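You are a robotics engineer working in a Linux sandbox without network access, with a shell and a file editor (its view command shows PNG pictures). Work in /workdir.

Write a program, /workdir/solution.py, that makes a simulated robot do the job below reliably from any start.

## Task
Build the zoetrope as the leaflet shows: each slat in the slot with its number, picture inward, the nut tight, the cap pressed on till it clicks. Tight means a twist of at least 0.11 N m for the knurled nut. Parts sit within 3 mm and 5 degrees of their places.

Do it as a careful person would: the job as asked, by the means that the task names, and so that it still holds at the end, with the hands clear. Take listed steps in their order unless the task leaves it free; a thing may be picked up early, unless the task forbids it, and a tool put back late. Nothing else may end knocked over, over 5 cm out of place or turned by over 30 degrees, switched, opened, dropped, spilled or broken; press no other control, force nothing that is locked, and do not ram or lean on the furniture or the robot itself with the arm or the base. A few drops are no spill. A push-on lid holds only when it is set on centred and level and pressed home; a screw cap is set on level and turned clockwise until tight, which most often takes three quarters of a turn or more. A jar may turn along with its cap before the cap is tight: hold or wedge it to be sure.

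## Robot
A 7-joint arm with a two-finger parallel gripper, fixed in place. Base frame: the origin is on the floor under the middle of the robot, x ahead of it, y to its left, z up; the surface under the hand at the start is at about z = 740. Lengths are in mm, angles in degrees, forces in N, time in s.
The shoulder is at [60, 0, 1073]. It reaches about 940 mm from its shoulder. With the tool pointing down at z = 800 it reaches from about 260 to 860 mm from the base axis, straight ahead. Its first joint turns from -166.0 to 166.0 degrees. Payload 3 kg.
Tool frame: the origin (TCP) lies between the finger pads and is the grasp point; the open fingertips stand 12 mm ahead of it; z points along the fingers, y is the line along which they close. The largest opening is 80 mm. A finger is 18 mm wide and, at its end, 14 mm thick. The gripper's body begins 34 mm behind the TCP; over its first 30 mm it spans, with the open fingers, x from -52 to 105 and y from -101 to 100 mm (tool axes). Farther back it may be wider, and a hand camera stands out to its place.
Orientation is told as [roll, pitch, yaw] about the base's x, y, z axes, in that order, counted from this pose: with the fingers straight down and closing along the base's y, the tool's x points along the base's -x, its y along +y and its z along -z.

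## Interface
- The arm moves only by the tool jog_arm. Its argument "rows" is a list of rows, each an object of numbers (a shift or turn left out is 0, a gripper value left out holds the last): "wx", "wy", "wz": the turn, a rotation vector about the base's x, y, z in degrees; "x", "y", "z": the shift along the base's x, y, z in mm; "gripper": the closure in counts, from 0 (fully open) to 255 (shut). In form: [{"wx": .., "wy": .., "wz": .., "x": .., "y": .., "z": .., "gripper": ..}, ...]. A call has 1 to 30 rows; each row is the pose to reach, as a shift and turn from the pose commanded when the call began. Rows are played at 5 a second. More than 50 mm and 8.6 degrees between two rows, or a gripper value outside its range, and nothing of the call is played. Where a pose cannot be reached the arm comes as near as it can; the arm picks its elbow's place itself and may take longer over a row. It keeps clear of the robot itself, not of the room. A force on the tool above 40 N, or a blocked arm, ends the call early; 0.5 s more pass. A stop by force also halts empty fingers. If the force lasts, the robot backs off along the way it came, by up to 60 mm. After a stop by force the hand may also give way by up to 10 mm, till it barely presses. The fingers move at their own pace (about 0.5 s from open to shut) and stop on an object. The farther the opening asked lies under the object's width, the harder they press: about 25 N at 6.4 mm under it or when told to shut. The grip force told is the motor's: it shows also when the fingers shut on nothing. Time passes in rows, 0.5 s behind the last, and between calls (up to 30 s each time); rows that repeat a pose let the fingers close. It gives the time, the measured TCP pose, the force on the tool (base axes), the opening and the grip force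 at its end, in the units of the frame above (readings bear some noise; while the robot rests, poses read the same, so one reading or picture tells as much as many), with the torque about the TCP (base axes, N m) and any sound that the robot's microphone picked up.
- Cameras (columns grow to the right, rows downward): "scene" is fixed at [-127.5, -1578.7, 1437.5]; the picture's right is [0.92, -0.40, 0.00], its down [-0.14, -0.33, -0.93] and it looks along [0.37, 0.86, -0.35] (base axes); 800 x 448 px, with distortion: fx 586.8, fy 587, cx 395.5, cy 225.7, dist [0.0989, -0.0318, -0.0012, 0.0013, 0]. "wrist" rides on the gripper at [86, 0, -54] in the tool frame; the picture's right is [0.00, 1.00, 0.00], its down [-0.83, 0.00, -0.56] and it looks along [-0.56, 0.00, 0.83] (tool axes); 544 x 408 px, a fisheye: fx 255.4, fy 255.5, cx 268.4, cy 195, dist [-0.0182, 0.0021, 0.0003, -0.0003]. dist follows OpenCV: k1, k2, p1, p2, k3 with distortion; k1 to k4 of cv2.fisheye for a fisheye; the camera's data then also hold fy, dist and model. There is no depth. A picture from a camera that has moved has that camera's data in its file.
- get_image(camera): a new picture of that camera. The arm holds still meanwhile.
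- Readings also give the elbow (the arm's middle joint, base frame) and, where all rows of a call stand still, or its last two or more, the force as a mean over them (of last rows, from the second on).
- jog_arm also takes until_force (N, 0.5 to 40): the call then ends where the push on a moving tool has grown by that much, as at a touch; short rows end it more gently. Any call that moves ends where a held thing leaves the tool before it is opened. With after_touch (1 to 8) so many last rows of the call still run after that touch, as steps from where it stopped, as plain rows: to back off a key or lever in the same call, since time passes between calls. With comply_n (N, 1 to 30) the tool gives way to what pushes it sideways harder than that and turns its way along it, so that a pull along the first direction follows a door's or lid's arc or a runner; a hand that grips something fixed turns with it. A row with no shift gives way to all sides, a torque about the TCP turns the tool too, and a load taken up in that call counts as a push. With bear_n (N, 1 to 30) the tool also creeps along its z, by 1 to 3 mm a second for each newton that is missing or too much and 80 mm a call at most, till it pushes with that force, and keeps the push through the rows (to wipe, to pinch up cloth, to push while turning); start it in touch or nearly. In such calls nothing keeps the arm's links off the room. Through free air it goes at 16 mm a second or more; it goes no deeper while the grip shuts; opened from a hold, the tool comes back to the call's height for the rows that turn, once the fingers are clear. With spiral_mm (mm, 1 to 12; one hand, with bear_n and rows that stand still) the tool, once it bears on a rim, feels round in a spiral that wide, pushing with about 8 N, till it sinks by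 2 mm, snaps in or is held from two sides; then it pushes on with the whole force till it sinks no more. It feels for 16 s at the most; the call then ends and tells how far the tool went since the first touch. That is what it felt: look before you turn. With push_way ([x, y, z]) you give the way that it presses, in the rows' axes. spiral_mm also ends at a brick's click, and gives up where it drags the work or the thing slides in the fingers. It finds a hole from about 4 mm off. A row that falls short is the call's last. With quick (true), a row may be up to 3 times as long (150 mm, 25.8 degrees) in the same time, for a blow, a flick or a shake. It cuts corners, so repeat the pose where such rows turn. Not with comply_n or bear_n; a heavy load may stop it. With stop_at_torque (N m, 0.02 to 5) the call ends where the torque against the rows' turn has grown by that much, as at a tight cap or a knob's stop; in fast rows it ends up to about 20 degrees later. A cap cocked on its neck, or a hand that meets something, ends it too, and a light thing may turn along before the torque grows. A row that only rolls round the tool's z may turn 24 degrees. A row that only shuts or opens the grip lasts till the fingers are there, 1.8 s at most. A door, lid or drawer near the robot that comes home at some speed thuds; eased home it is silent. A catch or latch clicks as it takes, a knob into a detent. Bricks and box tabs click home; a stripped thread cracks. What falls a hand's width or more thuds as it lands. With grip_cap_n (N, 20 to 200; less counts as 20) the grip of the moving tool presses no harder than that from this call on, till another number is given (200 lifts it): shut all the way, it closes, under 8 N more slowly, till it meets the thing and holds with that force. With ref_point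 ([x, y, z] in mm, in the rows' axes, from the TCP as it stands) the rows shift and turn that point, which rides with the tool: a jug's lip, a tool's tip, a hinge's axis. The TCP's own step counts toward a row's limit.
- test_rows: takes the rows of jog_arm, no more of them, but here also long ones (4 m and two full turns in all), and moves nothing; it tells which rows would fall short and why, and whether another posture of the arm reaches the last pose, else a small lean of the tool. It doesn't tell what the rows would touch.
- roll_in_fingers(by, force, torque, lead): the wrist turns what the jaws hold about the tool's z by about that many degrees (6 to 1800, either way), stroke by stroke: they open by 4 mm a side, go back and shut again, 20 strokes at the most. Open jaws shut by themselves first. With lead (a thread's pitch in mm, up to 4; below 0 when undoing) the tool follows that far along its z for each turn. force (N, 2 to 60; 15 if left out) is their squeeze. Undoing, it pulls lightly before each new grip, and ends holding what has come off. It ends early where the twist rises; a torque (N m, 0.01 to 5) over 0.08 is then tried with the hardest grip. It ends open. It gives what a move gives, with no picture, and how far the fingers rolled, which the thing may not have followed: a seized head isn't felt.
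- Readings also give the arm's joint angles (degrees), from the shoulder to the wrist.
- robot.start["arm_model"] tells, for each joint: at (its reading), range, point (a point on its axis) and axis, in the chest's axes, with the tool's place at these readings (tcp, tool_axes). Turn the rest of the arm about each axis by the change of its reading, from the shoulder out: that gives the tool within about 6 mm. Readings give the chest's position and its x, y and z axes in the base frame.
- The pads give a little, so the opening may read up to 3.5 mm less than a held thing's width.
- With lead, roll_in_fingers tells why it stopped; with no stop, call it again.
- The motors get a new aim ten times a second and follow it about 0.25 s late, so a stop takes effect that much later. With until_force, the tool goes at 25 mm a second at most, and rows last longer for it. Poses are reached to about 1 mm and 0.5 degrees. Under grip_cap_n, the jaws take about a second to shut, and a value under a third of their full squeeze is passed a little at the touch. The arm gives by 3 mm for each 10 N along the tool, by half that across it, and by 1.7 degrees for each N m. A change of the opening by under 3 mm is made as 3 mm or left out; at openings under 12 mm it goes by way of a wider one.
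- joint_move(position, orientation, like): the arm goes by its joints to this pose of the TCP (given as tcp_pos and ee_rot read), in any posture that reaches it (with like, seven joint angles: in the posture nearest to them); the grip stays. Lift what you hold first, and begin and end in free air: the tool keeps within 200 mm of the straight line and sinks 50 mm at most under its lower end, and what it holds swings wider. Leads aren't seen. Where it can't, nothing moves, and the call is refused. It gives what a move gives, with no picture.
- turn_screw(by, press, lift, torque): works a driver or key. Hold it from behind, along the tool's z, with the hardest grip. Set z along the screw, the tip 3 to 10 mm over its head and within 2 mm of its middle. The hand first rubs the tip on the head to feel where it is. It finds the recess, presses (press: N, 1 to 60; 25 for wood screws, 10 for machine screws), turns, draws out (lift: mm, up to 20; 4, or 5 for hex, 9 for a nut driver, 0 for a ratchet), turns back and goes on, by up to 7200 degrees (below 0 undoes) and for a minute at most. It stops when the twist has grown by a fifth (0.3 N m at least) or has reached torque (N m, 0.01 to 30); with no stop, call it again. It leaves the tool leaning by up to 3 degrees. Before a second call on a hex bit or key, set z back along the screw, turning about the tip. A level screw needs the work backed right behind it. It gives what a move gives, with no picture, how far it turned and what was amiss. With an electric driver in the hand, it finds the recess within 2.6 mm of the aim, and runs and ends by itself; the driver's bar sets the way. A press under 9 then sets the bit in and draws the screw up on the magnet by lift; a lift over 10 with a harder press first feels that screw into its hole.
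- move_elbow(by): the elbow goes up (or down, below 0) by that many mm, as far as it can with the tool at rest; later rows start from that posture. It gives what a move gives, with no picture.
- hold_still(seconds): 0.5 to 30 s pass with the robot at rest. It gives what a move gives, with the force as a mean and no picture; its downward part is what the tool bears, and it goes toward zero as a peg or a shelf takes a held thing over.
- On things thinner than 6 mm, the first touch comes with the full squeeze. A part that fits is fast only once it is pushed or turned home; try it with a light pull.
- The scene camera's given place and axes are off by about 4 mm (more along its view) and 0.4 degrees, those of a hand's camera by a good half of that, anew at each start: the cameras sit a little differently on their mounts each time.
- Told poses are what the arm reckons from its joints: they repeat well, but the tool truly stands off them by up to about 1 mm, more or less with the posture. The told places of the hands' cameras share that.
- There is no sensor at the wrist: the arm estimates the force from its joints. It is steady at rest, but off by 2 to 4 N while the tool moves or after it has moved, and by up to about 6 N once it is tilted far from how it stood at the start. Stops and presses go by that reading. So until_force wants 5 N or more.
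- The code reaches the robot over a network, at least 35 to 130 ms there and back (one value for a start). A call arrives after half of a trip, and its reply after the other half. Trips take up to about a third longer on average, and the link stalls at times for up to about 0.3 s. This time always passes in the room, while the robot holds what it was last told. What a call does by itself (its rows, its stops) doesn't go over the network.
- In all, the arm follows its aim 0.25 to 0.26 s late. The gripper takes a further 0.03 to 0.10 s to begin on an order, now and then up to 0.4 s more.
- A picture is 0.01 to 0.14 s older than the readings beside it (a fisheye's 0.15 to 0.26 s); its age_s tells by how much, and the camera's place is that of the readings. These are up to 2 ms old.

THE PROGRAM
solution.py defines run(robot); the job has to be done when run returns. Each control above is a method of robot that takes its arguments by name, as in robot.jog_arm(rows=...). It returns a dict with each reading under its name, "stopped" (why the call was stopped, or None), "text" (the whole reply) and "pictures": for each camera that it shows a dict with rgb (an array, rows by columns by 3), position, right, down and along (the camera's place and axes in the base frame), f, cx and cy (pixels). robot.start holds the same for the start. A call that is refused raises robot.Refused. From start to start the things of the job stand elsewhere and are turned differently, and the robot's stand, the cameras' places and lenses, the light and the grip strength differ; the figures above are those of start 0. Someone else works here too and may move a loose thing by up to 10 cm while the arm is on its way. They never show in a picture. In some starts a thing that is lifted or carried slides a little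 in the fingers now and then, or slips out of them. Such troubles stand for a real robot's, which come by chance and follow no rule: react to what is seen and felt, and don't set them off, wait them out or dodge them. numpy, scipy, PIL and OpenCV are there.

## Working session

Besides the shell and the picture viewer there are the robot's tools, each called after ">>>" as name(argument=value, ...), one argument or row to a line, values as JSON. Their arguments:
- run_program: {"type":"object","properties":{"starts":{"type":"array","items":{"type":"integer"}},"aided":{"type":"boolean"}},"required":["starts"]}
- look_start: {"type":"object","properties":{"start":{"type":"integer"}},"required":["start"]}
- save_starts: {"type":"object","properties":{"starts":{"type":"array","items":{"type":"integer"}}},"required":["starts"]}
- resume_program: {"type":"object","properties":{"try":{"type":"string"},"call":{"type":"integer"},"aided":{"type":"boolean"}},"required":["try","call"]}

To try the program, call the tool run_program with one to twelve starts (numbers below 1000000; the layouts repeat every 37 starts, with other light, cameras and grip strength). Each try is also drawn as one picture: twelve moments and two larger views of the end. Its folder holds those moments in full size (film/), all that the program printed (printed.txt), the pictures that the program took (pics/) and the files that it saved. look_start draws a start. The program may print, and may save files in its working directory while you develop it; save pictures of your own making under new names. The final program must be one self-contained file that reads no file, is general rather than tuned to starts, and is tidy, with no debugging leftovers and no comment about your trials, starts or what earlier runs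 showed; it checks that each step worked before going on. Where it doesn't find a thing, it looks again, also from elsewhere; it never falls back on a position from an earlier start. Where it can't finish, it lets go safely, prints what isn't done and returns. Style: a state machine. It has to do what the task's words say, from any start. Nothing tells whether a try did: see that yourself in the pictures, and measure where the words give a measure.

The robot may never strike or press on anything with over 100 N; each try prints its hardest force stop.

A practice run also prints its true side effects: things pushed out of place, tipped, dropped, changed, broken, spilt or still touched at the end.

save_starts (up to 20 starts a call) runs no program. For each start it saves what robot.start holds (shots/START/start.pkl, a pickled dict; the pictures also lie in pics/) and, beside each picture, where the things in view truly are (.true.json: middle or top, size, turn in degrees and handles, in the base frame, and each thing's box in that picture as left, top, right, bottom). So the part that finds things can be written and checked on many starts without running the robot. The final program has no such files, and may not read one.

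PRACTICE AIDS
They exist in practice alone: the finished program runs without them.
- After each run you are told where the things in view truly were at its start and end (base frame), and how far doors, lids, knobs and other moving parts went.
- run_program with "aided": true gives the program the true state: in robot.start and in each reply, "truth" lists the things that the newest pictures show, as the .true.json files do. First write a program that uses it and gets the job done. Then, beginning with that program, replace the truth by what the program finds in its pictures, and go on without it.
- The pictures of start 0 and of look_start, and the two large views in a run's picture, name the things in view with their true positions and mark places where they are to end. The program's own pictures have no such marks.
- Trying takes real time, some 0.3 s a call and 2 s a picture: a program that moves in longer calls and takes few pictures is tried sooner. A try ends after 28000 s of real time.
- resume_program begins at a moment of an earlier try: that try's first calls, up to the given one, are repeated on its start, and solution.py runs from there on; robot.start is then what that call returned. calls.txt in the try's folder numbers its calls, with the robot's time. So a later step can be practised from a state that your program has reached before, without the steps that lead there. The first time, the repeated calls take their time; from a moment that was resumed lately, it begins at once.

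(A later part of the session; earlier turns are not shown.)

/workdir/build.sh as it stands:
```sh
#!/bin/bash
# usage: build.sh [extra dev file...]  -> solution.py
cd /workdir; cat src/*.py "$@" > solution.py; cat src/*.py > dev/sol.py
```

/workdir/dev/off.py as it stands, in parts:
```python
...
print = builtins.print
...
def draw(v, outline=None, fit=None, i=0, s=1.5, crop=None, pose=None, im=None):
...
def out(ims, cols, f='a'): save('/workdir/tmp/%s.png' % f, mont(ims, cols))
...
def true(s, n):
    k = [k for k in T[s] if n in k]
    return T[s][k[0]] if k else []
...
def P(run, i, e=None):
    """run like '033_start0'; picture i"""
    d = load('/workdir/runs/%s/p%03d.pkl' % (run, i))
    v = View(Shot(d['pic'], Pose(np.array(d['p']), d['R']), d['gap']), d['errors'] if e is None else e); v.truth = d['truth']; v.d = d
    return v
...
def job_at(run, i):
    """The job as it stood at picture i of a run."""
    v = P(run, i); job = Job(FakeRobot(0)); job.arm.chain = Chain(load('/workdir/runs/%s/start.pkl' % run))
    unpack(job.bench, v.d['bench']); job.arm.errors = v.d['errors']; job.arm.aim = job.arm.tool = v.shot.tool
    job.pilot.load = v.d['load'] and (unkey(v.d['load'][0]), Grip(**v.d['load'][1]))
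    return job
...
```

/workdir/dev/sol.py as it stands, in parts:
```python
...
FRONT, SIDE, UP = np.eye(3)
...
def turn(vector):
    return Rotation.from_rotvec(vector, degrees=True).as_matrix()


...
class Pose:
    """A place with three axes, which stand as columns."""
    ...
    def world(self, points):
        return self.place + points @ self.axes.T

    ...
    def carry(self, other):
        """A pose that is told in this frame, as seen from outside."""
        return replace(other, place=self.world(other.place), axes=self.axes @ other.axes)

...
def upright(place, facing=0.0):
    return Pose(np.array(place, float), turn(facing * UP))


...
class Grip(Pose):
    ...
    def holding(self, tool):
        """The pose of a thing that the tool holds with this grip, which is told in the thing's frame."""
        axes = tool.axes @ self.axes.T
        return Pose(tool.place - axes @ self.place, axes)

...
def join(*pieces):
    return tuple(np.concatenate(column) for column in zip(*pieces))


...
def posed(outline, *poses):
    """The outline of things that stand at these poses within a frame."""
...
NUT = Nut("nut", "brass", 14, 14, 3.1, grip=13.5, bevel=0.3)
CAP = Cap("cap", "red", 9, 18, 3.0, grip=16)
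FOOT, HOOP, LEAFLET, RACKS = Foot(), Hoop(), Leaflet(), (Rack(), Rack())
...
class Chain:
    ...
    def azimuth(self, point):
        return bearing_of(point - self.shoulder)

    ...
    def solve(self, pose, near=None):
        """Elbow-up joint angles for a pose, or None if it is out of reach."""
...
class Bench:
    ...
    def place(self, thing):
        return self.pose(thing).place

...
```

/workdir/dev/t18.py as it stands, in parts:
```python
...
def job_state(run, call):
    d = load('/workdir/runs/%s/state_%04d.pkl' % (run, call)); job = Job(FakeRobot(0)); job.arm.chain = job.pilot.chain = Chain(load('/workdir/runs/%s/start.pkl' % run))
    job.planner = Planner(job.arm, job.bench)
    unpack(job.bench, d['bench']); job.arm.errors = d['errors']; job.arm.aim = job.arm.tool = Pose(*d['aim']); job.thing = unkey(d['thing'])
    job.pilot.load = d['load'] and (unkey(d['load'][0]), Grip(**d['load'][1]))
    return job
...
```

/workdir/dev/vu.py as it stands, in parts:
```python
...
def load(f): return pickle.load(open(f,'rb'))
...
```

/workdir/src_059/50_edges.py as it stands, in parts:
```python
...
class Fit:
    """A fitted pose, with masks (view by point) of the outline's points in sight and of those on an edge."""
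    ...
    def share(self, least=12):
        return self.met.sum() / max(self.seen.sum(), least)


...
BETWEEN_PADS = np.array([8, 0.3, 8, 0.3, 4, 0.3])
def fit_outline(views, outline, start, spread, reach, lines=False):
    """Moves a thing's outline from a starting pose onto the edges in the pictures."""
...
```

```bash
cd /workdir; echo == 210; head -32 runs/064_start210/log.txt | cut -c1-220; echo == 209; cut -c1-200 runs/064_start209/log.txt; echo == 206; grep -n "" runs/064_start206/log.txt | sed -n '28,90p' | cut -c1-200; cat src/30_arm.py
```

```text
== 210
SURVEY None t=0 p=0 c=0
   slow SURVEY 16
FETCH column t=88 p=22 c=78
THREAD column t=119 p=23 c=89
FETCH bearing t=142 p=25 c=102
THREAD bearing t=156 p=26 c=112
FETCH disk t=176 p=28 c=125
THREAD disk t=188 p=29 c=134
FETCH collar t=211 p=31 c=147
THREAD collar t=224 p=32 c=157
FETCH nut t=242 p=34 c=170
THREAD nut t=257 p=35 c=180
   sink 0.8 of 24.0 [270.7 263.8 876.6] [1.1, 0.0, 1.8]
   sink -0.3 of 24.0 [275.2 263.8 876.6] [-1.0, -2.5, 8.9]
   sink -0.4 of 24.0 [272.  263.8 876.6] [0.2, 1.3, 3.8]
   sink -0.3 of 24.0 [269.4 263.8 876.6] [0.7, -0.3, 3.3]
   sink -0.2 of 24.0 [270.7 265.1 876.6] [0.4, 2.1, 1.7]
   sink 18.7 of 24.0 [270.7 262.5 876.6] [-1.0, 1.8, 3.1]
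TIGHTEN nut t=293 p=36 c=202
   ! 203 roll_in_fingers t=322 [270.6, 263.7, 870.9] 27.5 the arm has no room for the strokes [] 1.4 
   twist False [0.21, 0.22, 0.2, 0.21, 0.21, 0.2, 0.19, 0.21, 0.21] grip 30.1
  TROUBLE the nut is not tight
RECOVER nut t=342 p=36 c=222
   ! 225 jog_arm t=346 [270.6, 263.7, 870.9] 41.1  [] 1.3 reach
FETCH nut t=346 p=36 c=225
   ! 226 jog_arm t=348 [270.6, 263.7, 870.9] 41.1  [] 1.4 reach
  TROUBLE a move ended early: out of reach
RECOVER nut t=348 p=36 c=226
   ! 229 jog_arm t=352 [270.6, 263.7, 870.9] 55.4  [] 1.4 reach
FETCH nut t=352 p=36 c=229
   ! 230 jog_arm t=353 [270.6, 263.7, 870.9] 55.4  [] 1.4 reach
  TROUBLE a move ended early: out of reach
== 209
SURVEY None t=0 p=0 c=0
   slow SURVEY 17
FETCH column t=90 p=22 c=78
   grip column tilt 32 cost 61 w 36 True
THREAD column t=121 p=23 c=89
  TROUBLE the column is not where it was
SEARCH column t=146 p=25 c=103
FETCH bearing t=164 p=29 c=117
THREAD bearing t=177 p=30 c=127
FETCH nut t=199 p=32 c=140
SHIFT_RACK nut t=199 p=32 c=140
   slow SHIFT_RACK 16
FETCH nut t=236 p=33 c=155
  TROUBLE the nut is not where it was
SEARCH nut t=244 p=34 c=161
   hunt p38 0.82 0.51 -0.00 -0.09 [ 937. -392.  746.] tilt 5
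   hunt p43 0.80 0.54 0.52 0.51 [ 937. -391.  746.] tilt 5
   confirm 0.87 [ 936. -391.  747.] tilt 0
   FOUND nut None [ 936. -391.  747.] tilt 0
   slow SEARCH 10
FETCH nut t=295 p=43 c=191
SHIFT_RACK nut t=295 p=43 c=191
   slow SHIFT_RACK 14
FETCH cap t=295 p=43 c=191
SET_DOWN cap t=331 p=44 c=201
   down at [ 584. -363.  756.] tool tilt 0 thing tilt 0
   slow SET_DOWN 7
FETCH disk t=352 p=44 c=209
THREAD disk t=367 p=45 c=220
FETCH collar t=392 p=47 c=233
THREAD collar t=407 p=48 c=243
FETCH nut t=426 p=50 c=256
SHIFT_RACK nut t=426 p=50 c=256
   slow SHIFT_RACK 11
DRAG nut t=426 p=50 c=256
  TROUBLE there is no way to take hold of the nut
POSTPONE nut t=426 p=50 c=256
  TROUBLE there is no way to take hold of the nut
GIVE_UP nut t=426 p=50 c=256
Stopped, as there is no way to take hold of the nut. Not done: nut, cap, slat 1, slat 2, slat 3, slat 4, slat 5, slat 6, slat 7, slat 8, slat 9, slat 10, slat 11, slat 12, hoop
END calls 258 done 4
== 206
28:SEAT_SLAT slat 2 t=541 p=44 c=280
29:FETCH slat 3 t=561 p=46 c=293
30:SEAT_SLAT slat 3 t=577 p=47 c=307
31:FETCH slat 4 t=595 p=49 c=320
32:SEAT_SLAT slat 4 t=612 p=50 c=334
33:   ! 335 jog_arm t=613 [568.2, -292.9, 1014.0] 0.0 stopped in row 6: the held thing left the tool; the commanded pose is now the measured one [] -1.0 
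34:  TROUBLE a move ended early: stopped in row 6: the held thing left the tool; the commanded pose is now the measured one
35:RECOVER slat 4 t=613 p=50 c=335
36:  TROUBLE a move ended early: stopped in row 6: the held thing left the tool; the commanded pose is now the measured one
37:SEARCH slat 4 t=618 p=50 c=338
38:   hunt p54 0.88 0.88 0.15 0.11 0.05 0.00 -0.51 [ 639. -388.  741.] tilt 90 true tilt 90 err [ 0.  1. -1.]
39:   hunt p59 0.92 0.91 0.91 0.91 [ 640. -388.  741.] tilt 90 true tilt 90 err [ 1.  1. -1.]
40:   confirm 0.92 [ 640. -388.  741.] tilt 90 true tilt 90 err [ 1.  1. -1.]
41:   FOUND slat 4 None [ 640. -388.  742.] tilt 90 true tilt 90 err [ 1.  1. -0.]
42:   slow SEARCH 9
43:FETCH slat 4 t=671 p=59 c=372
44:   grip slat 4 tilt 22 cost 66 w 41 False
45:SEAT_SLAT slat 4 t=696 p=60 c=384
46:SET_DOWN slat 4 t=696 p=60 c=384
47:   down at [ 632. -429.  756.] tool tilt 22 thing tilt 90
48:FETCH slat 4 t=710 p=60 c=392
49:  TROUBLE the slat 4 is not where it was
50:SEARCH slat 4 t=710 p=60 c=392
51:   hunt p64 0.93 0.93 0.93 0.93 0.15 0.06 0.03 [ 610. -429.  741.] tilt 90 true tilt 90 err [ 1.  1. -1.]
52:   hunt p69 0.78 0.78 0.78 0.77 [ 610. -429.  741.] tilt 90 true tilt 90 err [ 1.  1. -1.]
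53:   confirm 0.78 [ 610. -429.  741.] tilt 90 true tilt 90 err [ 1.  1. -1.]
54:   FOUND slat 4 None [ 610. -429.  742.] tilt 90 true tilt 90 err [ 1.  1. -0.]
55:   slow SEARCH 9
56:FETCH slat 4 t=772 p=69 c=433
57:   grip slat 4 tilt 34 cost 84 w 41 False
58:SEAT_SLAT slat 4 t=797 p=70 c=447
59:   HAND slat 4 p 70 off [2.2 0.5 7. ] tilt 13 gap 39.8
60:   HAND slat 4 p 71 off [1.6 0.8 6.6] tilt 13 gap 39.8
61:   sink -5.3 of 5.5 [ 352.6 -415.2  822. ] [1.1, 0.7, 0.0]
62:   leans [0.6 0.1 0.8] p 74
63:FETCH slat 4 t=842 p=74 c=472
64:  TROUBLE the fingers shut to 0.0 mm instead of 5.0 mm
65:RECOVER slat 4 t=854 p=75 c=481
66:FETCH slat 4 t=859 p=75 c=484
67:  TROUBLE the fingers shut to 0.0 mm instead of 5.0 mm
68:RECOVER slat 4 t=870 p=76 c=493
69:FETCH slat 4 t=874 p=76 c=496
70:  TROUBLE the fingers shut to 0.0 mm instead of 5.0 mm
71:RECOVER slat 4 t=885 p=77 c=505
72:FETCH slat 4 t=889 p=77 c=508
73:  TROUBLE the fingers shut to 0.0 mm instead of 5.0 mm
74:RECOVER slat 4 t=900 p=78 c=517
75:FETCH slat 4 t=905 p=78 c=520
76:  TROUBLE the fingers shut to 0.0 mm instead of 5.0 mm
77:RECOVER slat 4 t=916 p=79 c=529
78:FETCH slat 4 t=920 p=79 c=532
79:  TROUBLE the fingers shut to 0.0 mm instead of 5.0 mm
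80:RECOVER slat 4 t=931 p=80 c=541
81:FETCH slat 4 t=936 p=80 c=544
82:  TROUBLE the fingers shut to 0.0 mm instead of 5.0 mm
83:RECOVER slat 4 t=946 p=81 c=553
84:FETCH slat 4 t=951 p=81 c=556
85:  TROUBLE the fingers shut to 0.0 mm instead of 5.0 mm
86:RECOVER slat 4 t=962 p=82 c=565
87:FETCH slat 4 t=966 p=82 c=568
88:  TROUBLE the fingers shut to 0.0 mm instead of 5.0 mm
89:RECOVER slat 4 t=977 p=83 c=577
90:FETCH slat 4 t=981 p=83 c=580
# ---------------------------------------------------------------- the arm

class Chain:
    """The arm's kinematics, from the model that the robot tells at the start."""

    def __init__(self, start):
        model = start["arm_model"]
        chest = Pose(np.array(start["chest position"], float), np.array(start["chest axes"], float).T)
        self.rest = np.array(model["at"], float)
        self.limits = np.array(model["range"], float)
        self.points = chest.world(np.array(model["point"], float))
        self.axes = unit(np.array(model["axis"], float) @ chest.axes.T)
        self.tool = chest.carry(Pose(np.array(model["tcp"], float), np.array(model["tool_axes"], float).T))
        self.shoulder = self.points[1]
        self.cross = np.array([np.cross(np.eye(3), axis) for axis in self.axes])

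    def forward(self, joints):
        """The tool's pose, and each joint's point and axis."""
        spin, shift = np.eye(3), np.zeros(3)
        points, axes = np.empty((7, 3)), np.empty((7, 3))
        for i, a in enumerate(np.radians(joints - self.rest)):
            points[i], axes[i] = spin @ self.points[i] + shift, spin @ self.axes[i]
            k = self.cross[i]
            spin = spin @ (np.eye(3) + np.sin(a) * k + (1 - np.cos(a)) * k @ k)
            shift = points[i] - spin @ self.points[i]
        return Pose(spin @ self.tool.place + shift, spin @ self.tool.axes), points, axes

    def azimuth(self, point):
        return bearing_of(point - self.shoulder)

    def polar(self, reach, azimuth, z):
        return at(self.shoulder + reach * heading(azimuth), z)

    def spans(self, pose):
        """Whether the wrist of this pose lies within the stretched arm's length."""
        x, y, z = pose.local(self.shoulder) + 207 * UP
        return np.hypot(z, np.hypot(x, y) - 88) < 717.5

    def solve(self, pose, near=None):
        """Elbow-up joint angles for a pose, or None if it is out of reach."""
        if not self.spans(pose):
            return None
        if near is None:
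            azimuth = self.azimuth(pose.world(-207 * UP))
            near = [azimuth, 20, 0, 110, 0, 45, wrap(azimuth - bearing_of(pose.axes[:, 1]) + 135) - 45]
        joints = np.array(near, float)
        for _ in range(40):
            tool, points, pivots = self.forward(joints)
            miss = np.r_[pose.place - tool.place, 200 * np.radians(turn_between(tool.axes, pose.axes)),
                         -30 * np.radians(joints[2])]
            if np.linalg.norm(miss[:6]) < 0.3 and abs(miss[6]) < 3:
                break
            slope = np.vstack([np.cross(pivots, tool.place - points).T, 200 * pivots.T, 30 * np.eye(7)[2]])
            step = np.degrees(np.linalg.solve(slope.T @ slope + 20 * np.eye(7), slope.T @ miss))
            joints += step * min(1.0, 25 / (np.abs(step).max() + 1e-9))
            joints[3] = max(joints[3], 33.0)
        else:
            return None
        margin = np.array([50, 4, 4, 1, 4, 4, 5])
        inside = (joints > self.limits[:, 0] + margin) & (joints < self.limits[:, 1] - margin)
        return joints if inside.all() else None


def straight_way(start, goal, step=25.0, swing=6.0, rest=0):
    """Poses at most step mm and swing degrees apart, with rows of rest at the end."""
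    shift, spin = goal.place - start.place, turn_between(start.axes, goal.axes)
    count = int(max(1, np.ceil(np.linalg.norm(shift) / step), np.ceil(np.linalg.norm(spin) / swing)))
    shares = [i / count for i in range(1, count + 1)] + [1.0] * rest
    return [Pose(start.place + s * shift, turn(s * spin) @ start.axes) for s in shares]


class Arm:
    """Moves in absolute poses: tool is the pose last read, aim the pose last commanded."""

    def __init__(self, robot):
        self.robot = robot
        self.chain = Chain(robot.start)
        self.errors = np.zeros(9)
        self.heard = ""
        self._note(robot.start)
        self.aim = self.tool

    def _note(self, reply):
        roll, lean, yaw = reply["ee_rot"]
        self.reply = reply
        self.tool = Pose(np.array(reply["tcp_pos"], float), tool_axes(yaw, lean, roll))
        self.joints = np.array(reply["joint angles"], float)
        self.moment = np.array(reply["moment"], float)
        self.gap = float(reply["finger_gap"])
        self.heard += "".join(line for line in reply.get("text", "").splitlines() if line.startswith("heard"))
        return reply

    @property
    def heard_click(self):
        return "snap" in self.heard or "click" in self.heard

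    def _ask(self, control, **arguments):
        try:
            return self._note(getattr(self.robot, control)(**arguments))
        except self.robot.Refused as refusal:
            raise Setback(f"{control} was refused: {refusal}") from refusal

    def call(self, control, **arguments):
        """A control that leaves the commanded pose where the tool ends up."""
        self._ask(control, **arguments)
        self.aim = self.tool
        return self.reply

    def play(self, poses, opening=None, **options):
        """Plays poses as rows; tells whether all of them were reached."""
        for first in range(0, len(poses), 30):
            rows = []
            for pose in poses[first:first + 30]:
                values = np.r_[pose.place - self.aim.place, turn_between(self.aim.axes, pose.axes)]
                rows.append(dict(zip(("x", "y", "z", "wx", "wy", "wz"), map(float, values))))
                if opening is not None:
                    rows[-1]["gripper"] = int(round(255 * (1 - min(opening, 80) / 80)))
            reply = self._ask("jog_arm", rows=rows, **options)
            if reply["stopped"] or "out of reach" in reply["text"]:
                self.aim = self.tool
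                return False
            self.aim = Pose(pose.place, pose.axes)
        return True

    def follow(self, poses, opening=None):
        """Plays poses through which nothing should be in the way."""
        if not self.play(poses, opening):
            raise Setback(f"a move ended early: {self.reply['stopped'] or 'out of reach'}")

    def rows_to(self, goal, **pace):
        return straight_way(self.aim, goal, **pace)

    def line(self, goal, opening=None, **pace):
        self.follow(self.rows_to(goal, **pace), opening)

    def through(self, poses):
        self.follow([row for start, goal in zip([self.aim, *poses], poses) for row in straight_way(start, goal, 40)])

    def lift(self, by, **pace):
        self.line(self.aim.raised(by), **pace)

    def feel(self, goal, force, step=2.0):
        """Goes towards a pose; tells whether it met something on the way."""
        return not self.play(self.rows_to(goal, step=step), until_force=force)

    def wipe(self, goal, force):
        """Slides over to a pose while bearing down on what the fingers touch."""
        rows = self.rows_to(replace(goal, place=at(goal.place, self.aim.place[2])), step=6, swing=4)
        self.play(rows, bear_n=force, push_way=[0, 0, -1])
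        self.aim = self.tool

    def fingers(self, opening, rows=3):
        self.play([self.aim] * rows, opening)

    def swing_to(self, goal, joints):
        """A move by the joints, which also sets the elbow right; where that is refused, rows go the same way."""
        angles = Rotation.from_matrix(goal.axes @ TOOL_DOWN).as_euler("xyz", degrees=True)
        try:
            self.call("joint_move", position=goal.place.tolist(), orientation=angles.tolist(), like=joints.tolist())
        except Setback:
            for passed in np.linspace(self.joints, joints, int(np.abs(joints - self.joints).max() / 12) + 2)[1:-1]:
                self.line(self.chain.forward(passed)[0])
            self.line(goal, rest=1)
        if self.reply["stopped"] or np.linalg.norm(self.tool.place - goal.place) > 6:
            raise Setback(f"a swing ended early: {self.reply['stopped'] or 'out of reach'}")
        self.aim = Pose(goal.place, goal.axes)

    def settle(self, seconds=0.5):
        self._ask("hold_still", seconds=seconds)

    def look(self):
        self.settle()
        picture = self.robot.get_image(camera="wrist")["pictures"]["wrist"]
        return View(Shot(picture, self.tool, self.gap), self.errors)
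```

```bash
cd /workdir; sed -n '178,182p;200,207p;222,227p' runs/064_start210/calls.txt | cut -c1-330; cd dev; cat > t60.py <<'EOF'
from t18 import *
d=load('/workdir/runs/064_start210/start.pkl'); print(d['arm_model']['range'])
for c in (180,202,222,226):
    job=job_state('064_start210',c); print(c, job.arm.aim.place, job.arm.aim.facing, job.arm.chain.solve(job.arm.aim), job.arm.chain.azimuth(job.arm.aim.place))
print(true(24,'nut'), true(24,'cap'))
for c in (78,140,155,161,191):
    job=job_state('064_start209',c); print(c, job.bench.place(NUT), job.bench.place(CAP), [job.bench.place(r) for r in RACKS])
out([draw(P('064_start209',i),s=1) for i in (32,33,34,38,40,42)],3)
EOF
timeout 100 python t60.py; grep -n "BETWEEN_PADS\|^FREE\|^TILTING\|^TURNING\|^SLIDING" ../src/50_edges.py; grep -A22 "^def slat_lean" sol.py
```

```text
178 254.2 s jog_arm
179 255.6 s jog_arm
180 256.7 s jog_arm
181 258.4 s jog_arm
182 260.4 s joint_move
200 287.5 s jog_arm
201 288.6 s jog_arm
202 293.0 s jog_arm
203 321.6 s roll_in_fingers
204 322.4 s jog_arm
205 323.5 s jog_arm
206 324.6 s hold_still
207 325.8 s jog_arm
222 342.4 s hold_still
223 344.4 s hold_still
224 345.6 s jog_arm
225 346.4 s jog_arm
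226 347.5 s jog_arm
227 349.5 s hold_still
[[-164.0, 164.0], [-99.0, 99.0], [-164.0, 164.0], [6.0, 174.0], [-164.0, 164.0], [-33.0, 179.0], [-209.0, 119.0]]
180 [635.55  86.96 777.08] -89.99999999999939 [  8.58  34.12  -0.   118.73  -0.    27.15 -81.41] 8.588972466575267
202 [270.6 263.4 871.4] -90.00000000000001 [ 51.34 -10.83  -0.   167.65   1.04  23.   -39.62] 51.32958239883867
222 [270.72 263.84 870.9 ] 56.099999999999994 [  51.35  -10.63   -0.    167.55    0.56   22.9  -185.26] 51.360531378037315
226 [270.6 263.7 870.9] 76.1 None 51.36139571571048
[] []
78 [ 842.28 -394.66  739.57] [ 535.9  -190.7   739.57] [array([ 738.58, -354.28,  739.57]), array([727.3 , 148.42, 739.57])]
140 [ 842.28 -394.66  739.57] [ 535.9  -190.7   739.57] [array([ 738.58, -354.28,  739.57]), array([727.3 , 148.42, 739.57])]
155 [ 842.28 -394.66  739.57] [ 535.9  -190.7   739.57] [array([ 717.05, -354.  ,  739.56]), array([727.3 , 148.42, 739.57])]
161 [ 842.28 -394.66  739.57] [ 535.9  -190.7   739.57] [array([ 717.05, -354.  ,  739.56]), array([727.3 , 148.42, 739.57])]
191 [ 936.45 -390.59  739.57] [ 535.9  -190.7   739.57] [array([ 717.05, -354.  ,  739.56]), array([727.3 , 148.42, 739.57])]
50:SLIDING = np.array([10, 10, 0.01, 0.01, 0.01, 0.01])
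51:TURNING = np.array([10, 10, 0.01, 0.01, 0.01, 6])
53:TILTING = np.array([10, 10, 10, 5, 5, 0.01])
54:FREE = np.array([5, 5, 5, 4, 4, 3.0])
55:BETWEEN_PADS = np.array([8, 0.3, 8, 0.3, 4, 0.3])
def slat_lean(views, slot):
    """How far a slat in the drum leans outward, by the top edge of its white panel; nan where it is not seen."""
    leans = np.arange(-6.5, 6.6, 0.25)
    edge = lattice(Slat.THICK / 2, np.r_[-17:-10:2, 11:18:2], Slat.PANEL_TOP)
    bands = edge + np.array([-2.6, -1.0, 1.0, 2.6])[:, None, None] * UP
    points = slot.world(np.einsum("lij,bpj->lbpi", turn(-leans[:, None] * SIDE), bands))
    total, weight = 0.0, 0.0
    for view in views:
        squareness = unit(slot.local(view.origin) - edge.mean(0))[0]
        colours, shown = view.sample(points)
        bright = np.log(colours.min(-1) + 10).mean(-1)
        contrast = bright[:, :2].mean(1) - bright[:, 2:].mean(1)
        if squareness > 0.25 and shown.all() and contrast.max() > 0.3:
            total, weight = total + squareness * leans[contrast.argmax()], weight + squareness
    return total / weight if weight else np.nan


# ---------------------------------------------------------------- spotting things by colour

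# Red over green and green over blue, as logarithms, against the bench's wood.
TINTS = {"wood": (0.0, 0.0), "brown": (0.29, -0.09), "grey": (-0.18, -0.40), "green": (-0.53, -0.26),
         "red": (0.70, -0.28), "brass": (0.07, 0.55)}
```

View /workdir/tmp/a.png

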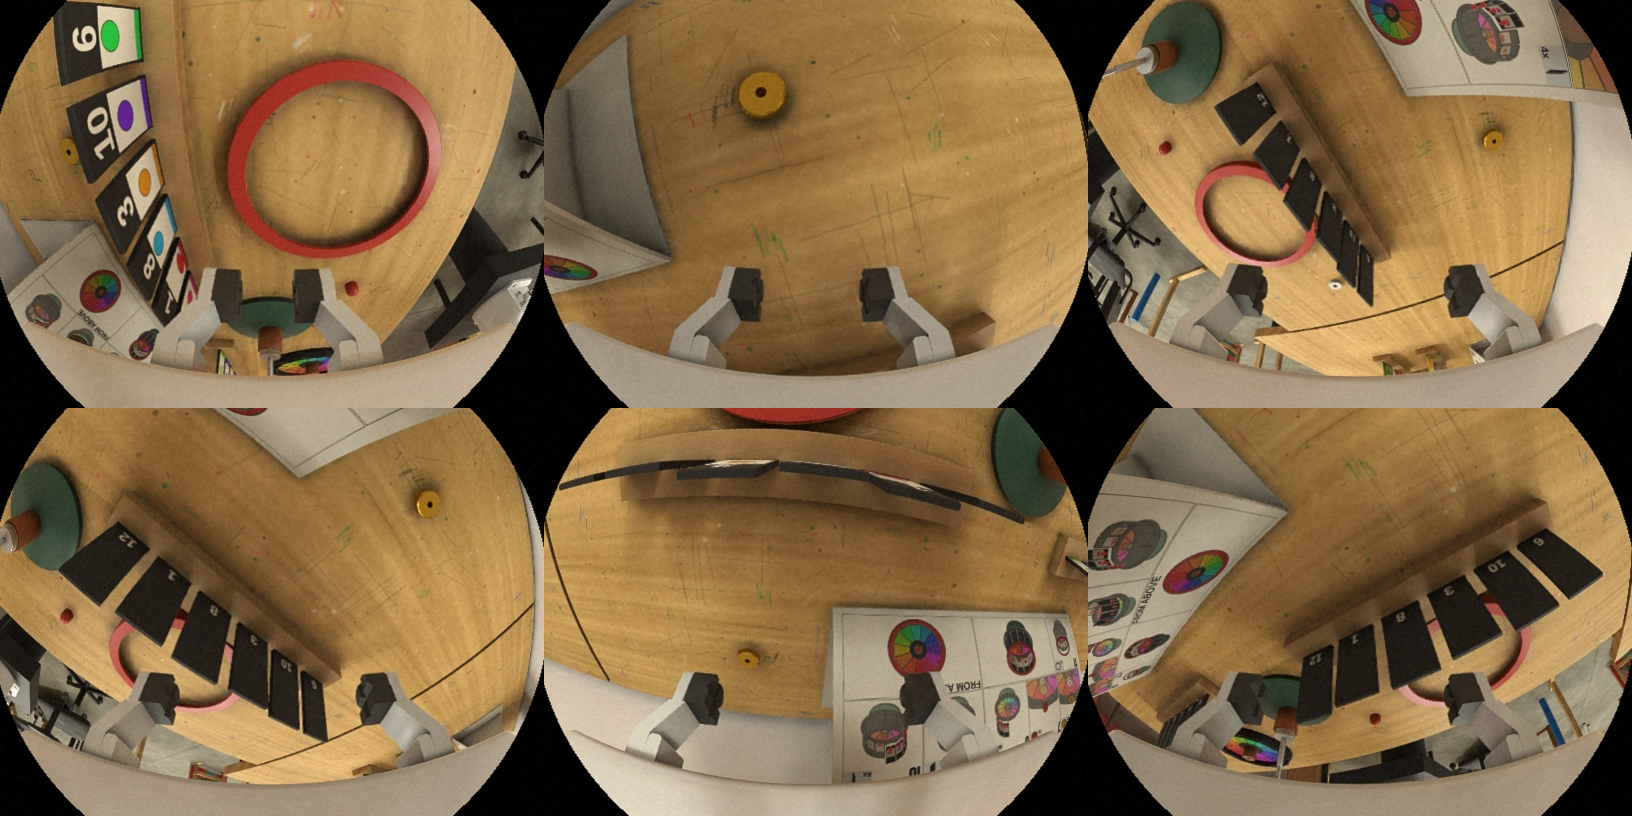

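```bash
cd /workdir; cat > dev/y14.py <<'EOF'


def run(robot):
    s = robot.start; print(s['text'][:1500])
    def show(tag, o): print('##', tag, o.get('tcp_pos'), o.get('ee_rot'), o.get('joint angles'), o.get('stopped'), '|', ' / '.join(l for l in o['text'].split('\n') if not l.startswith(('t:', 'tcp', 'ee_', 'wrist_f', 'moment', 'finger', 'grasp', 'joint ang', 'chest', 'truth')))[:500])
    def attempt(tag, name, **k):
        try: show(tag, getattr(robot, name)(**k))
        except robot.Refused as e: print('## refused', tag, e)
    for rows in ([{'z': 10}], [{'wz': -5}], [{'wz': 2}], [{'x': 3, 'y': 3}], [{'wz': -60}], [{'z': 100}]):
        attempt('test %s' % rows, 'test_rows', rows=rows)
    attempt('open', 'jog_arm', rows=[{'gripper': 120}] * 3)
    attempt('turn', 'jog_arm', rows=[{'wz': -8}, {'wz': -16}])
    attempt('up', 'jog_arm', rows=[{'z': 8}])
    attempt('elbow up', 'move_elbow', by=20)
    attempt('up', 'jog_arm', rows=[{'z': 8}])
    attempt('elbow down', 'move_elbow', by=-20)
    attempt('up', 'jog_arm', rows=[{'z': 8}])
    o = robot.hold_still(seconds=0.5)
    attempt('joint', 'joint_move', position=[o['tcp_pos'][0], o['tcp_pos'][1], o['tcp_pos'][2] + 40], orientation=o['ee_rot'], like=o['joint angles'])
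    attempt('up', 'jog_arm', rows=[{'z': 8}])
EOF
./build.sh dev/rec.py dev/y14.py
```

```text
(no output)
```

>>> resume_program(
  try="064_start210",
  call=203,
  aided=true,
)

```text
start 210: the program ran to its end; ended at 330 s after 16 calls; force stops 0; side effects: none; picture: runs/065_start210/film.png
truly, at the start (base frame, mm): iron foot middle [271.0, 264.0, 809.0], turned 26.0 degrees; wooden column middle [-59.0, 651.0, 758.0], turned -131.0 degrees; thrust bearing middle [80.0, 669.0, 745.0], turned 165.0 degrees; slotted drum disk middle [176.0, 498.0, 757.0], turned 133.0 degrees; nylon collar middle [552.0, 22.0, 744.0], turned -52.0 degrees; picture slat middle [510.0, 403.0, 794.0], turned -50.0 degrees; picture slat middle [201.0, 703.0, 794.0], turned -39.0 degrees; picture slat middle [577.0, 324.0, 794.0], turned -50.0 degrees; picture slat middle [281.0, 637.0, 794.0], turned -39.0 degrees; picture slat middle [362.0, 572.0, 794.0], turned -39.0 degrees; picture slat middle [644.0, 244.0, 794.0], turned -50.0 degrees; picture slat middle [160.0, 736.0, 794.0], turned -39.0 degrees; picture slat middle [543.0, 364.0, 794.0], turned -50.0 degrees; picture slat middle [321.0, 605.0, 794.0], turned -39.0 degrees; picture slat middle [610.0, 284.0, 794.0], turned -50.0 degrees; picture slat middle [241.0, 670.0, 794.0], turned -39.0 degrees
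truly, at the end (base frame, mm): iron foot middle [271.0, 264.0, 809.0], turned 26.0 degrees; slotted drum disk middle [271.0, 264.0, 825.0], turned 75.0 degrees; nylon collar middle [271.0, 264.0, 846.0], turned 9.0 degrees; picture slat middle [510.0, 403.0, 794.0], turned -50.0 degrees; picture slat middle [201.0, 703.0, 794.0], turned -39.0 degrees; picture slat middle [577.0, 324.0, 794.0], turned -50.0 degrees; picture slat middle [281.0, 637.0, 794.0], turned -39.0 degrees; picture slat middle [362.0, 572.0, 794.0], turned -39.0 degrees; picture slat middle [644.0, 244.0, 794.0], turned -50.0 degrees; picture slat middle [160.0, 736.0, 794.0], turned -39.0 degrees; picture slat middle [543.0, 364.0, 794.0], turned -50.0 degrees; picture slat middle [321.0, 605.0, 794.0], turned -39.0 degrees; picture slat middle [610.0, 284.0, 794.0], turned -50.0 degrees; picture slat middle [241.0, 670.0, 794.0], turned -39.0 degrees; picture slat middle [476.0, 443.0, 794.0], turned -50.0 degrees; rim hoop middle [466.0, 153.0, 747.0], turned -45.0 degrees
```

```bash
cd /workdir; cat runs/065_start210/log.txt | cut -c1-600
```

```text
t: 321.6
tcp_pos: [270.5, 263.7, 870.9]
ee_rot: [-0.2, 0.2, -103.9]
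wrist_force: [0.4, -0.8, 1.4]
moment: [0.26, 0.04, 0.24]
finger_gap: 27.5
grasp_force: 18.5
joint angles: [-12.3, -28.1, 75.8, 163.7, 52.4, 35.5, 119.1]
elbow: [-51.1, 106.1, 1361.1]
chest position: [-0.2, 0.0, 1072.8]
chest axes: [[1.0, 0.0, 0.0], [0.0, 1.0, 0.0], [0.0, 0.0, 1.0]]
fingers rolled: 170.0
strokes: 8
stopped: the arm has no room for the strokes
## test [{'z': 10}] None None None None | would fall short: row 1 (row 1: the arm would meet the robot's body; short by 10.0 mm and 0.0 degrees; another posture of the arm reaches the last pose)
## test [{'wz': -5}] None None None None | would fall short: row 1 (row 1: the arm would meet the robot's body; short by 0.0 mm and 5.0 degrees; another posture of the arm reaches the last pose)
## test [{'wz': 2}] None None None None | every row is in reach
## test [{'x': 3, 'y': 3}] None None None None | every row is in reach
## test [{'wz': -60}] None None None None | would fall short: row 1 (row 1: the arm would meet the robot's body; short by 0.0 mm and 60.0 degrees; another posture of the arm reaches the last pose)
## test [{'z': 100}] None None None None | would fall short: row 1 (row 1: the arm would meet the robot's body; short by 100.0 mm and 0.0 degrees; another posture of the arm reaches the last pose)
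## open [270.5, 263.7, 870.9] [-0.2, 0.2, -103.9] [-12.3, -28.1, 75.8, 163.7, 52.4, 35.5, 119.1] None | mean force: [0.48, -0.83, 1.44] / elbow: [-51.1, 106.1, 1361.1] / joints allow a turn about the tool's z of: [0.0, -360.0]
## turn [270.5, 263.7, 870.9] [-0.2, 0.2, -103.9] [-12.3, -28.1, 75.8, 163.7, 52.4, 35.5, 119.1] None | elbow: [-51.1, 106.1, 1361.1] / out of reach, approached as far as the arm can: row 1 (row 1: the arm would meet the robot's body; short by 0.0 mm and 8.0 degrees) / joints allow a turn about the tool's z of: [0.0, -360.0]
## up [270.5, 263.7, 870.9] [-0.2, 0.2, -103.9] [-12.3, -28.1, 75.8, 163.7, 52.4, 35.5, 119.1] None | elbow: [-51.1, 106.1, 1361.1] / out of reach, approached as far as the arm can: row 1 (row 1: the arm would meet the robot's body; short by 8.0 mm and 0.0 degrees) / joints allow a turn about the tool's z of: [0.0, -360.0]
## elbow up [270.5, 263.7, 870.9] [-0.2, 0.2, -103.9] [-12.3, -28.1, 75.8, 163.7, 52.4, 35.5, 119.1] None | elbow: [-51.1, 106.1, 1361.1]
## up [270.5, 263.7, 870.9] [-0.2, 0.2, -103.9] [-12.3, -28.1, 75.8, 163.7, 52.4, 35.5, 119.1] None | elbow: [-51.1, 106.1, 1361.1] / out of reach, approached as far as the arm can: row 1 (row 1: the arm would meet the robot's body; short by 8.0 mm and 0.0 degrees) / joints allow a turn about the tool's z of: [0.0, -360.0]
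## elbow down [270.5, 263.7, 870.9] [-0.2, 0.2, -103.9] [-12.3, -28.1, 75.8, 163.7, 52.4, 35.5, 119.1] None | elbow: [-51.1, 106.1, 1361.1]
## up [270.5, 263.7, 870.9] [-0.2, 0.2, -103.9] [-12.3, -28.1, 75.8, 163.7, 52.4, 35.5, 119.1] None | elbow: [-51.1, 106.1, 1361.1] / out of reach, approached as far as the arm can: row 1 (row 1: the arm would meet the robot's body; short by 8.0 mm and 0.0 degrees) / joints allow a turn about the tool's z of: [0.0, -360.0]
## refused joint it found no way there; nothing moved
## up [270.5, 263.7, 870.9] [-0.2, 0.2, -103.9] [-12.3, -28.1, 75.8, 163.7, 52.4, 35.5, 119.1] None | elbow: [-51.1, 106.1, 1361.1] / out of reach, approached as far as the arm can: row 1 (row 1: the arm would meet the robot's body; short by 8.0 mm and 0.0 degrees) / joints allow a turn about the tool's z of: [0.0, -360.0]
```

```bash
cd /workdir; cat > dev/y14.py <<'EOF'


def run(robot):
    def show(tag, o): print('##', tag, o.get('t'), o.get('tcp_pos'), o.get('ee_rot'), o.get('joint angles'), o.get('finger_gap'), o.get('stopped'), '|', ' / '.join(l for l in o['text'].split('\n') if not l.startswith(('t:', 'tcp', 'ee_', 'wrist_f', 'moment', 'finger_', 'grasp', 'joint ang', 'chest', 'truth', 'mean')))[:500])
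    def attempt(tag, name, **k):
        try: show(tag, getattr(robot, name)(**k))
        except robot.Refused as e: print('## refused', tag, e)
    attempt('open', 'jog_arm', rows=[{'gripper': 120}] * 3)
    attempt('turn', 'jog_arm', rows=[{'wz': 8 * k} for k in range(1, 11)])
    attempt('test', 'test_rows', rows=[{'z': 100}])
    attempt('elbow up', 'move_elbow', by=100)
    attempt('test', 'test_rows', rows=[{'z': 100}])
    attempt('turn', 'jog_arm', rows=[{'wz': 8 * k} for k in range(1, 23)])
    attempt('elbow up', 'move_elbow', by=100)
    for by in (180, 360, 720):
        attempt('roll', 'roll_in_fingers', by=by, force=15, torque=0.16, lead=1.0)
EOF
./build.sh dev/rec.py dev/y14.py
```

```text
(no output)
```

>>> resume_program(
  try="064_start210",
  call=203,
  aided=true,
)

```text
start 210: the program ran to its end; ended at 417 s after 10 calls; force stops 0; side effects: none; picture: runs/066_start210/film.png
truly, at the start (base frame, mm): iron foot middle [271.0, 264.0, 809.0], turned 26.0 degrees; wooden column middle [-59.0, 651.0, 758.0], turned -131.0 degrees; thrust bearing middle [80.0, 669.0, 745.0], turned 165.0 degrees; slotted drum disk middle [176.0, 498.0, 757.0], turned 133.0 degrees; nylon collar middle [552.0, 22.0, 744.0], turned -52.0 degrees; picture slat middle [510.0, 403.0, 794.0], turned -50.0 degrees; picture slat middle [201.0, 703.0, 794.0], turned -39.0 degrees; picture slat middle [577.0, 324.0, 794.0], turned -50.0 degrees; picture slat middle [281.0, 637.0, 794.0], turned -39.0 degrees; picture slat middle [362.0, 572.0, 794.0], turned -39.0 degrees; picture slat middle [644.0, 244.0, 794.0], turned -50.0 degrees; picture slat middle [160.0, 736.0, 794.0], turned -39.0 degrees; picture slat middle [543.0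, 364.0, 794.0], turned -50.0 degrees; picture slat middle [321.0, 605.0, 794.0], turned -39.0 degrees; picture slat middle [610.0, 284.0, 794.0], turned -50.0 degrees; picture slat middle [241.0, 670.0, 794.0], turned -39.0 degrees
truly, at the end (base frame, mm): iron foot middle [270.0, 264.0, 809.0], turned 27.0 degrees; slotted drum disk middle [270.0, 264.0, 825.0], turned 75.0 degrees; nylon collar middle [270.0, 264.0, 846.0], turned 9.0 degrees; picture slat middle [510.0, 403.0, 794.0], turned -50.0 degrees; picture slat middle [201.0, 703.0, 794.0], turned -39.0 degrees; picture slat middle [577.0, 324.0, 794.0], turned -50.0 degrees; picture slat middle [281.0, 637.0, 794.0], turned -39.0 degrees; picture slat middle [362.0, 572.0, 794.0], turned -39.0 degrees; picture slat middle [644.0, 244.0, 794.0], turned -50.0 degrees; picture slat middle [160.0, 736.0, 794.0], turned -39.0 degrees; picture slat middle [543.0, 364.0, 794.0], turned -50.0 degrees; picture slat middle [321.0, 605.0, 794.0], turned -39.0 degrees; picture slat middle [610.0, 284.0, 794.0], turned -50.0 degrees; picture slat middle [241.0, 670.0, 794.0], turned -39.0 degrees; picture slat middle [476.0, 443.0, 794.0], turned -50.0 degrees; rim hoop middle [466.0, 153.0, 747.0], turned -45.0 degrees
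```

```bash
cd /workdir; cat runs/066_start210/log.txt | cut -c1-400
```

```text
## open 323.0 [270.5, 263.7, 870.9] [-0.2, 0.2, -103.9] [-12.3, -28.1, 75.8, 163.7, 52.4, 35.5, 119.1] 42.5 None | elbow: [-51.1, 106.1, 1361.1] / joints allow a turn about the tool's z of: [0.0, -360.0]
## turn 325.5 [270.5, 263.7, 871.3] [-0.2, 0.5, -23.5] [-3.0, -19.3, 63.7, 165.2, 38.2, 29.4, 48.3] 42.5 None | elbow: [-6.2, 78.0, 1382.9] / joints allow a turn about the tool's z of: [60.0, -280.0]
## test None None None None None None | every row is in reach
## elbow up 327.2 [270.2, 263.7, 871.1] [-0.2, 0.4, -23.7] [28.9, -11.5, 25.8, 167.1, 13.2, 24.2, 65.9] 42.5 None | elbow: [51.2, 35.7, 1397.0] / out of reach, approached as far as the arm can: row 1
## test None None None None None None | every row is in reach
## turn 332.3 [270.3, 263.9, 871.2] [-0.2, 0.2, 152.2] [51.9, -10.7, -0.6, 167.7, -0.6, 22.8, -100.3] 42.5 None | elbow: [73.9, 17.2, 1399.2] / joints allow a turn about the tool's z of: [250.0, -120.0]
## elbow up 333.1 [270.4, 263.9, 871.2] [-0.2, 0.2, 152.0] [51.9, -10.7, -0.5, 167.7, -0.5, 22.8, -100.1] 42.5 None | elbow: [73.9, 17.2, 1399.2] / out of reach, approached as far as the arm can: row 1
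## roll 341.6 [270.5, 263.8, 870.7] [0.0, -0.4, -27.9] [25.9, -11.8, 29.4, 167.3, 13.6, 23.5, 70.2] 41.8 None | elbow: [48.0, 39.0, 1397.0] / fingers rolled: 180.0 / strokes: 2
## roll 368.6 [270.2, 263.7, 869.7] [-0.2, -0.6, -28.1] [23.9, -11.7, 31.8, 167.2, 14.0, 23.5, 70.4] 40.8 None | elbow: [45.9, 41.0, 1397.0] / fingers rolled: 360.0 / strokes: 3
## roll 417.0 [270.1, 264.0, 868.5] [-0.8, -0.8, -28.9] [21.6, -11.6, 34.2, 166.9, 13.9, 24.1, 71.3] 40.5 None | elbow: [46.1, 44.0, 1396.0] / fingers rolled: 720.0 / strokes: 5
```

```bash
cd /workdir/dev; cat > t61.py <<'EOF'
from t18 import *
ims=[]
for run,i in (('064_start206',70),('064_start206',71),('064_start206',60),('063_start193',91),('063_start193',96)):
    job=job_at(run,i); v=P(run,i)
    if not job.pilot.load: continue
    thing,grip=job.pilot.load
    tool, outline = v.shot.tool, posed(thing.outline, grip.holding(upright(0 * UP)))
    fits=[fit_outline([v], outline, tool.carry(Pose(0*UP,turn(s*SIDE))), BETWEEN_PADS, 16) for s in (0,8,-8,16,-16,24,-24)]
    t=min([t for t in v.truth if 'slat' in t['name']],key=lambda t:np.linalg.norm(t['centre']-tool.place))
    print(run,i,'true tilt',t['tilt'],[(round(f.share(),2),round(grip.holding(f.pose).tilt),round(np.linalg.norm(grip.holding(f.pose).world(thing.middle)-t['centre']))) for f in fits])
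    ims.append(draw(v,outline,max(fits,key=Fit.share),s=1))
out(ims,3)
EOF
timeout 100 python t61.py; cat ../src/50_edges.py | sed -n '1,95p'
```

```text
064_start206 70 true tilt 13 [(np.float64(0.79), 4, 4), (np.float64(0.8), 10, 3), (np.float64(0.6), 7, 8), (np.float64(0.8), 12, 2), (np.float64(0.69), 15, 17), (np.float64(0.72), 14, 1), (np.float64(0.67), 22, 20)]
064_start206 71 true tilt 13 [(np.float64(0.52), 1, 9), (np.float64(0.76), 11, 2), (np.float64(0.6), 7, 12), (np.float64(0.41), 15, 7), (np.float64(0.67), 15, 16), (np.float64(0.56), 22, 12), (np.float64(0.38), 24, 13)]
063_start193 91 true tilt 89 [(np.float64(1.0), 88, 2), (np.float64(1.0), 88, 2), (np.float64(1.0), 88, 2), (np.float64(0.66), 82, 6), (np.float64(0.97), 88, 2), (np.float64(0.56), 72, 14), (np.float64(0.63), 113, 13)]
063_start193 96 true tilt 89 [(np.float64(0.88), 89, 1), (np.float64(0.91), 88, 1), (np.float64(0.76), 91, 2), (np.float64(0.66), 82, 5), (np.float64(0.62), 98, 5), (np.float64(0.44), 71, 13), (np.float64(0.64), 107, 8)]
# ---------------------------------------------------------------- fitting outlines

def edge_offsets(view, points, normals, reach, lines):
    """How far along its normal each point's sharpest edge (or dark line) lies, and how sharp it is."""
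    pixel = np.linalg.norm(points - view.origin, axis=1) / view.focal[0]
    count = int(np.ceil(3 * reach / pixel.min())) + 5
    ticks = np.arange(-count, count + 1) * pixel[:, None] / 3
    line = points[:, None] + ticks[..., None] * normals[:, None]
    along = (unit(np.cross(normals, points - view.origin)) * pixel[:, None])[:, None]
    colours, shown = view.sample(line)
    colours = (colours + view.sample(line + along)[0] + view.sample(line - along)[0]) / 3
    if lines:
        bright = np.log(cv2.GaussianBlur(colours.max(2), (0, 0), 1.5, sigmaY=1e-3) + 10)
        sharp = (bright[:, 8:] + bright[:, :-8]) / 2 - bright[:, 4:-4]
    else:
        colours = cv2.GaussianBlur(colours, (0, 0), 1.5, sigmaY=1e-3)
        change = np.linalg.norm(colours[:, 5:-3] - colours[:, 3:-5], axis=2)
        sharp = change / (np.linalg.norm(colours, axis=2).mean(1, keepdims=True) + 10)
    ticks, each = ticks[:, 4:-4], np.arange(len(points))
    near = (abs(ticks) <= reach + pixel[:, None] / 2) & shown[:, :-8] & shown[:, 8:]
    peak = (sharp * near)[:, 1:-1].argmax(1) + 1
    before, top, after = (sharp[each, peak + k] for k in (-1, 0, 1))
    bend = np.minimum(before + after - 2 * top, -1e-9)
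    offsets = ticks[each, peak] + pixel / 3 * np.clip((before - after) / (2 * bend), -1, 1)
    in_sight = near[:, count - 4]
    return offsets, np.where(in_sight & near[each, peak] & (top >= before) & (top >= after), top, 0.0), in_sight


def robust_solve(slopes, values, weights, scale, spread, expected):
    """Weighted least squares that lets go of outliers and keeps within a spread of what is expected."""
    answer, stiff = np.zeros(slopes.shape[1]), (scale / spread) ** 2
    for width in (4, 2, 1, 1, 1):
        w = weights / (1 + ((values - slopes @ answer) / (width * scale)) ** 2) ** 2
        answer = np.linalg.solve((slopes.T * w) @ slopes + np.diag(stiff), (slopes.T * w) @ values + stiff * expected)
    return answer, values - slopes @ answer


@dataclass
class Fit:
    """A fitted pose, with masks (view by point) of the outline's points in sight and of those on an edge."""
    pose: Pose
    seen: np.ndarray
    met: np.ndarray

    def share(self, least=12):
        return self.met.sum() / max(self.seen.sum(), least)


# How far a fit may stray, along and about a thing's own axes.
SLIDING = np.array([10, 10, 0.01, 0.01, 0.01, 0.01])
TURNING = np.array([10, 10, 0.01, 0.01, 0.01, 6])
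SWIVELLING = np.array([10, 10, 0.01, 0.01, 0.01, 20])
TILTING = np.array([10, 10, 10, 5, 5, 0.01])
FREE = np.array([5, 5, 5, 4, 4, 3.0])
BETWEEN_PADS = np.array([8, 0.3, 8, 0.3, 4, 0.3])


def fit_outline(views, outline, start, spread, reach, lines=False):
    """Moves a thing's outline from a starting pose onto the edges in the pictures."""
    x, pose = np.zeros(6), start
    slack = 0.3 + min(np.linalg.norm(view.origin - start.place) for view in views) / 350
    for reach in np.maximum(reach / np.array([1, 2, 4, 8]), 1.6 * slack):
        slopes, values, weights, seen = [], [], [], []
        for view in views:
            eye = pose.local(view.origin)
            points, tangents, shows = outline(eye)
            normals = unit(np.cross(tangents, points - eye))
            offsets, sharp, in_sight = edge_offsets(view, pose.world(points), normals @ pose.axes.T, reach, lines)
            slopes.append(np.c_[normals, np.radians(np.cross(points, normals))])
            values.append(offsets)
            weights.append(np.clip(sharp / (0.15 if lines else 0.08), 0, 1) ** 2 * shows)
            seen.append(in_sight & shows)
        slopes, values, weights = map(np.concatenate, (slopes, values, weights))
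        step, left = robust_solve(slopes, values, weights, reach / 4, spread, -x)
        x = x + step
        pose = start.carry(Pose(x[:3], turn(x[3:])))
    return Fit(pose, np.array(seen), ((weights > 0.1) & (abs(left) < slack)).reshape(len(views), -1))


def fit_stance(views, part, spot):
    """The best fit of a round part that lies on a level spot in one of its stances."""
    fits = []
    for tilt in part.stances:
        lying = part.lying(0 * UP, turn(tilt * SIDE))
        for way in range(0, 360, 45 if tilt % 180 else 360):
            fit = fit_outline(views, posed(part.outline, lying), upright(spot, way), SWIVELLING, 5)
            fits.append(replace(fit, pose=fit.pose.carry(lying)))
    return max(fits, key=lambda fit: 2 * fit.met.sum() - fit.seen.sum())


def slat_lean(views, slot):
    """How far a slat in the drum leans outward, by the top edge of its white panel; nan where it is not seen."""
    leans = np.arange(-6.5, 6.6, 0.25)
    edge = lattice(Slat.THICK / 2, np.r_[-17:-10:2, 11:18:2], Slat.PANEL_TOP)
    bands = edge + np.array([-2.6, -1.0, 1.0, 2.6])[:, None, None] * UP
```

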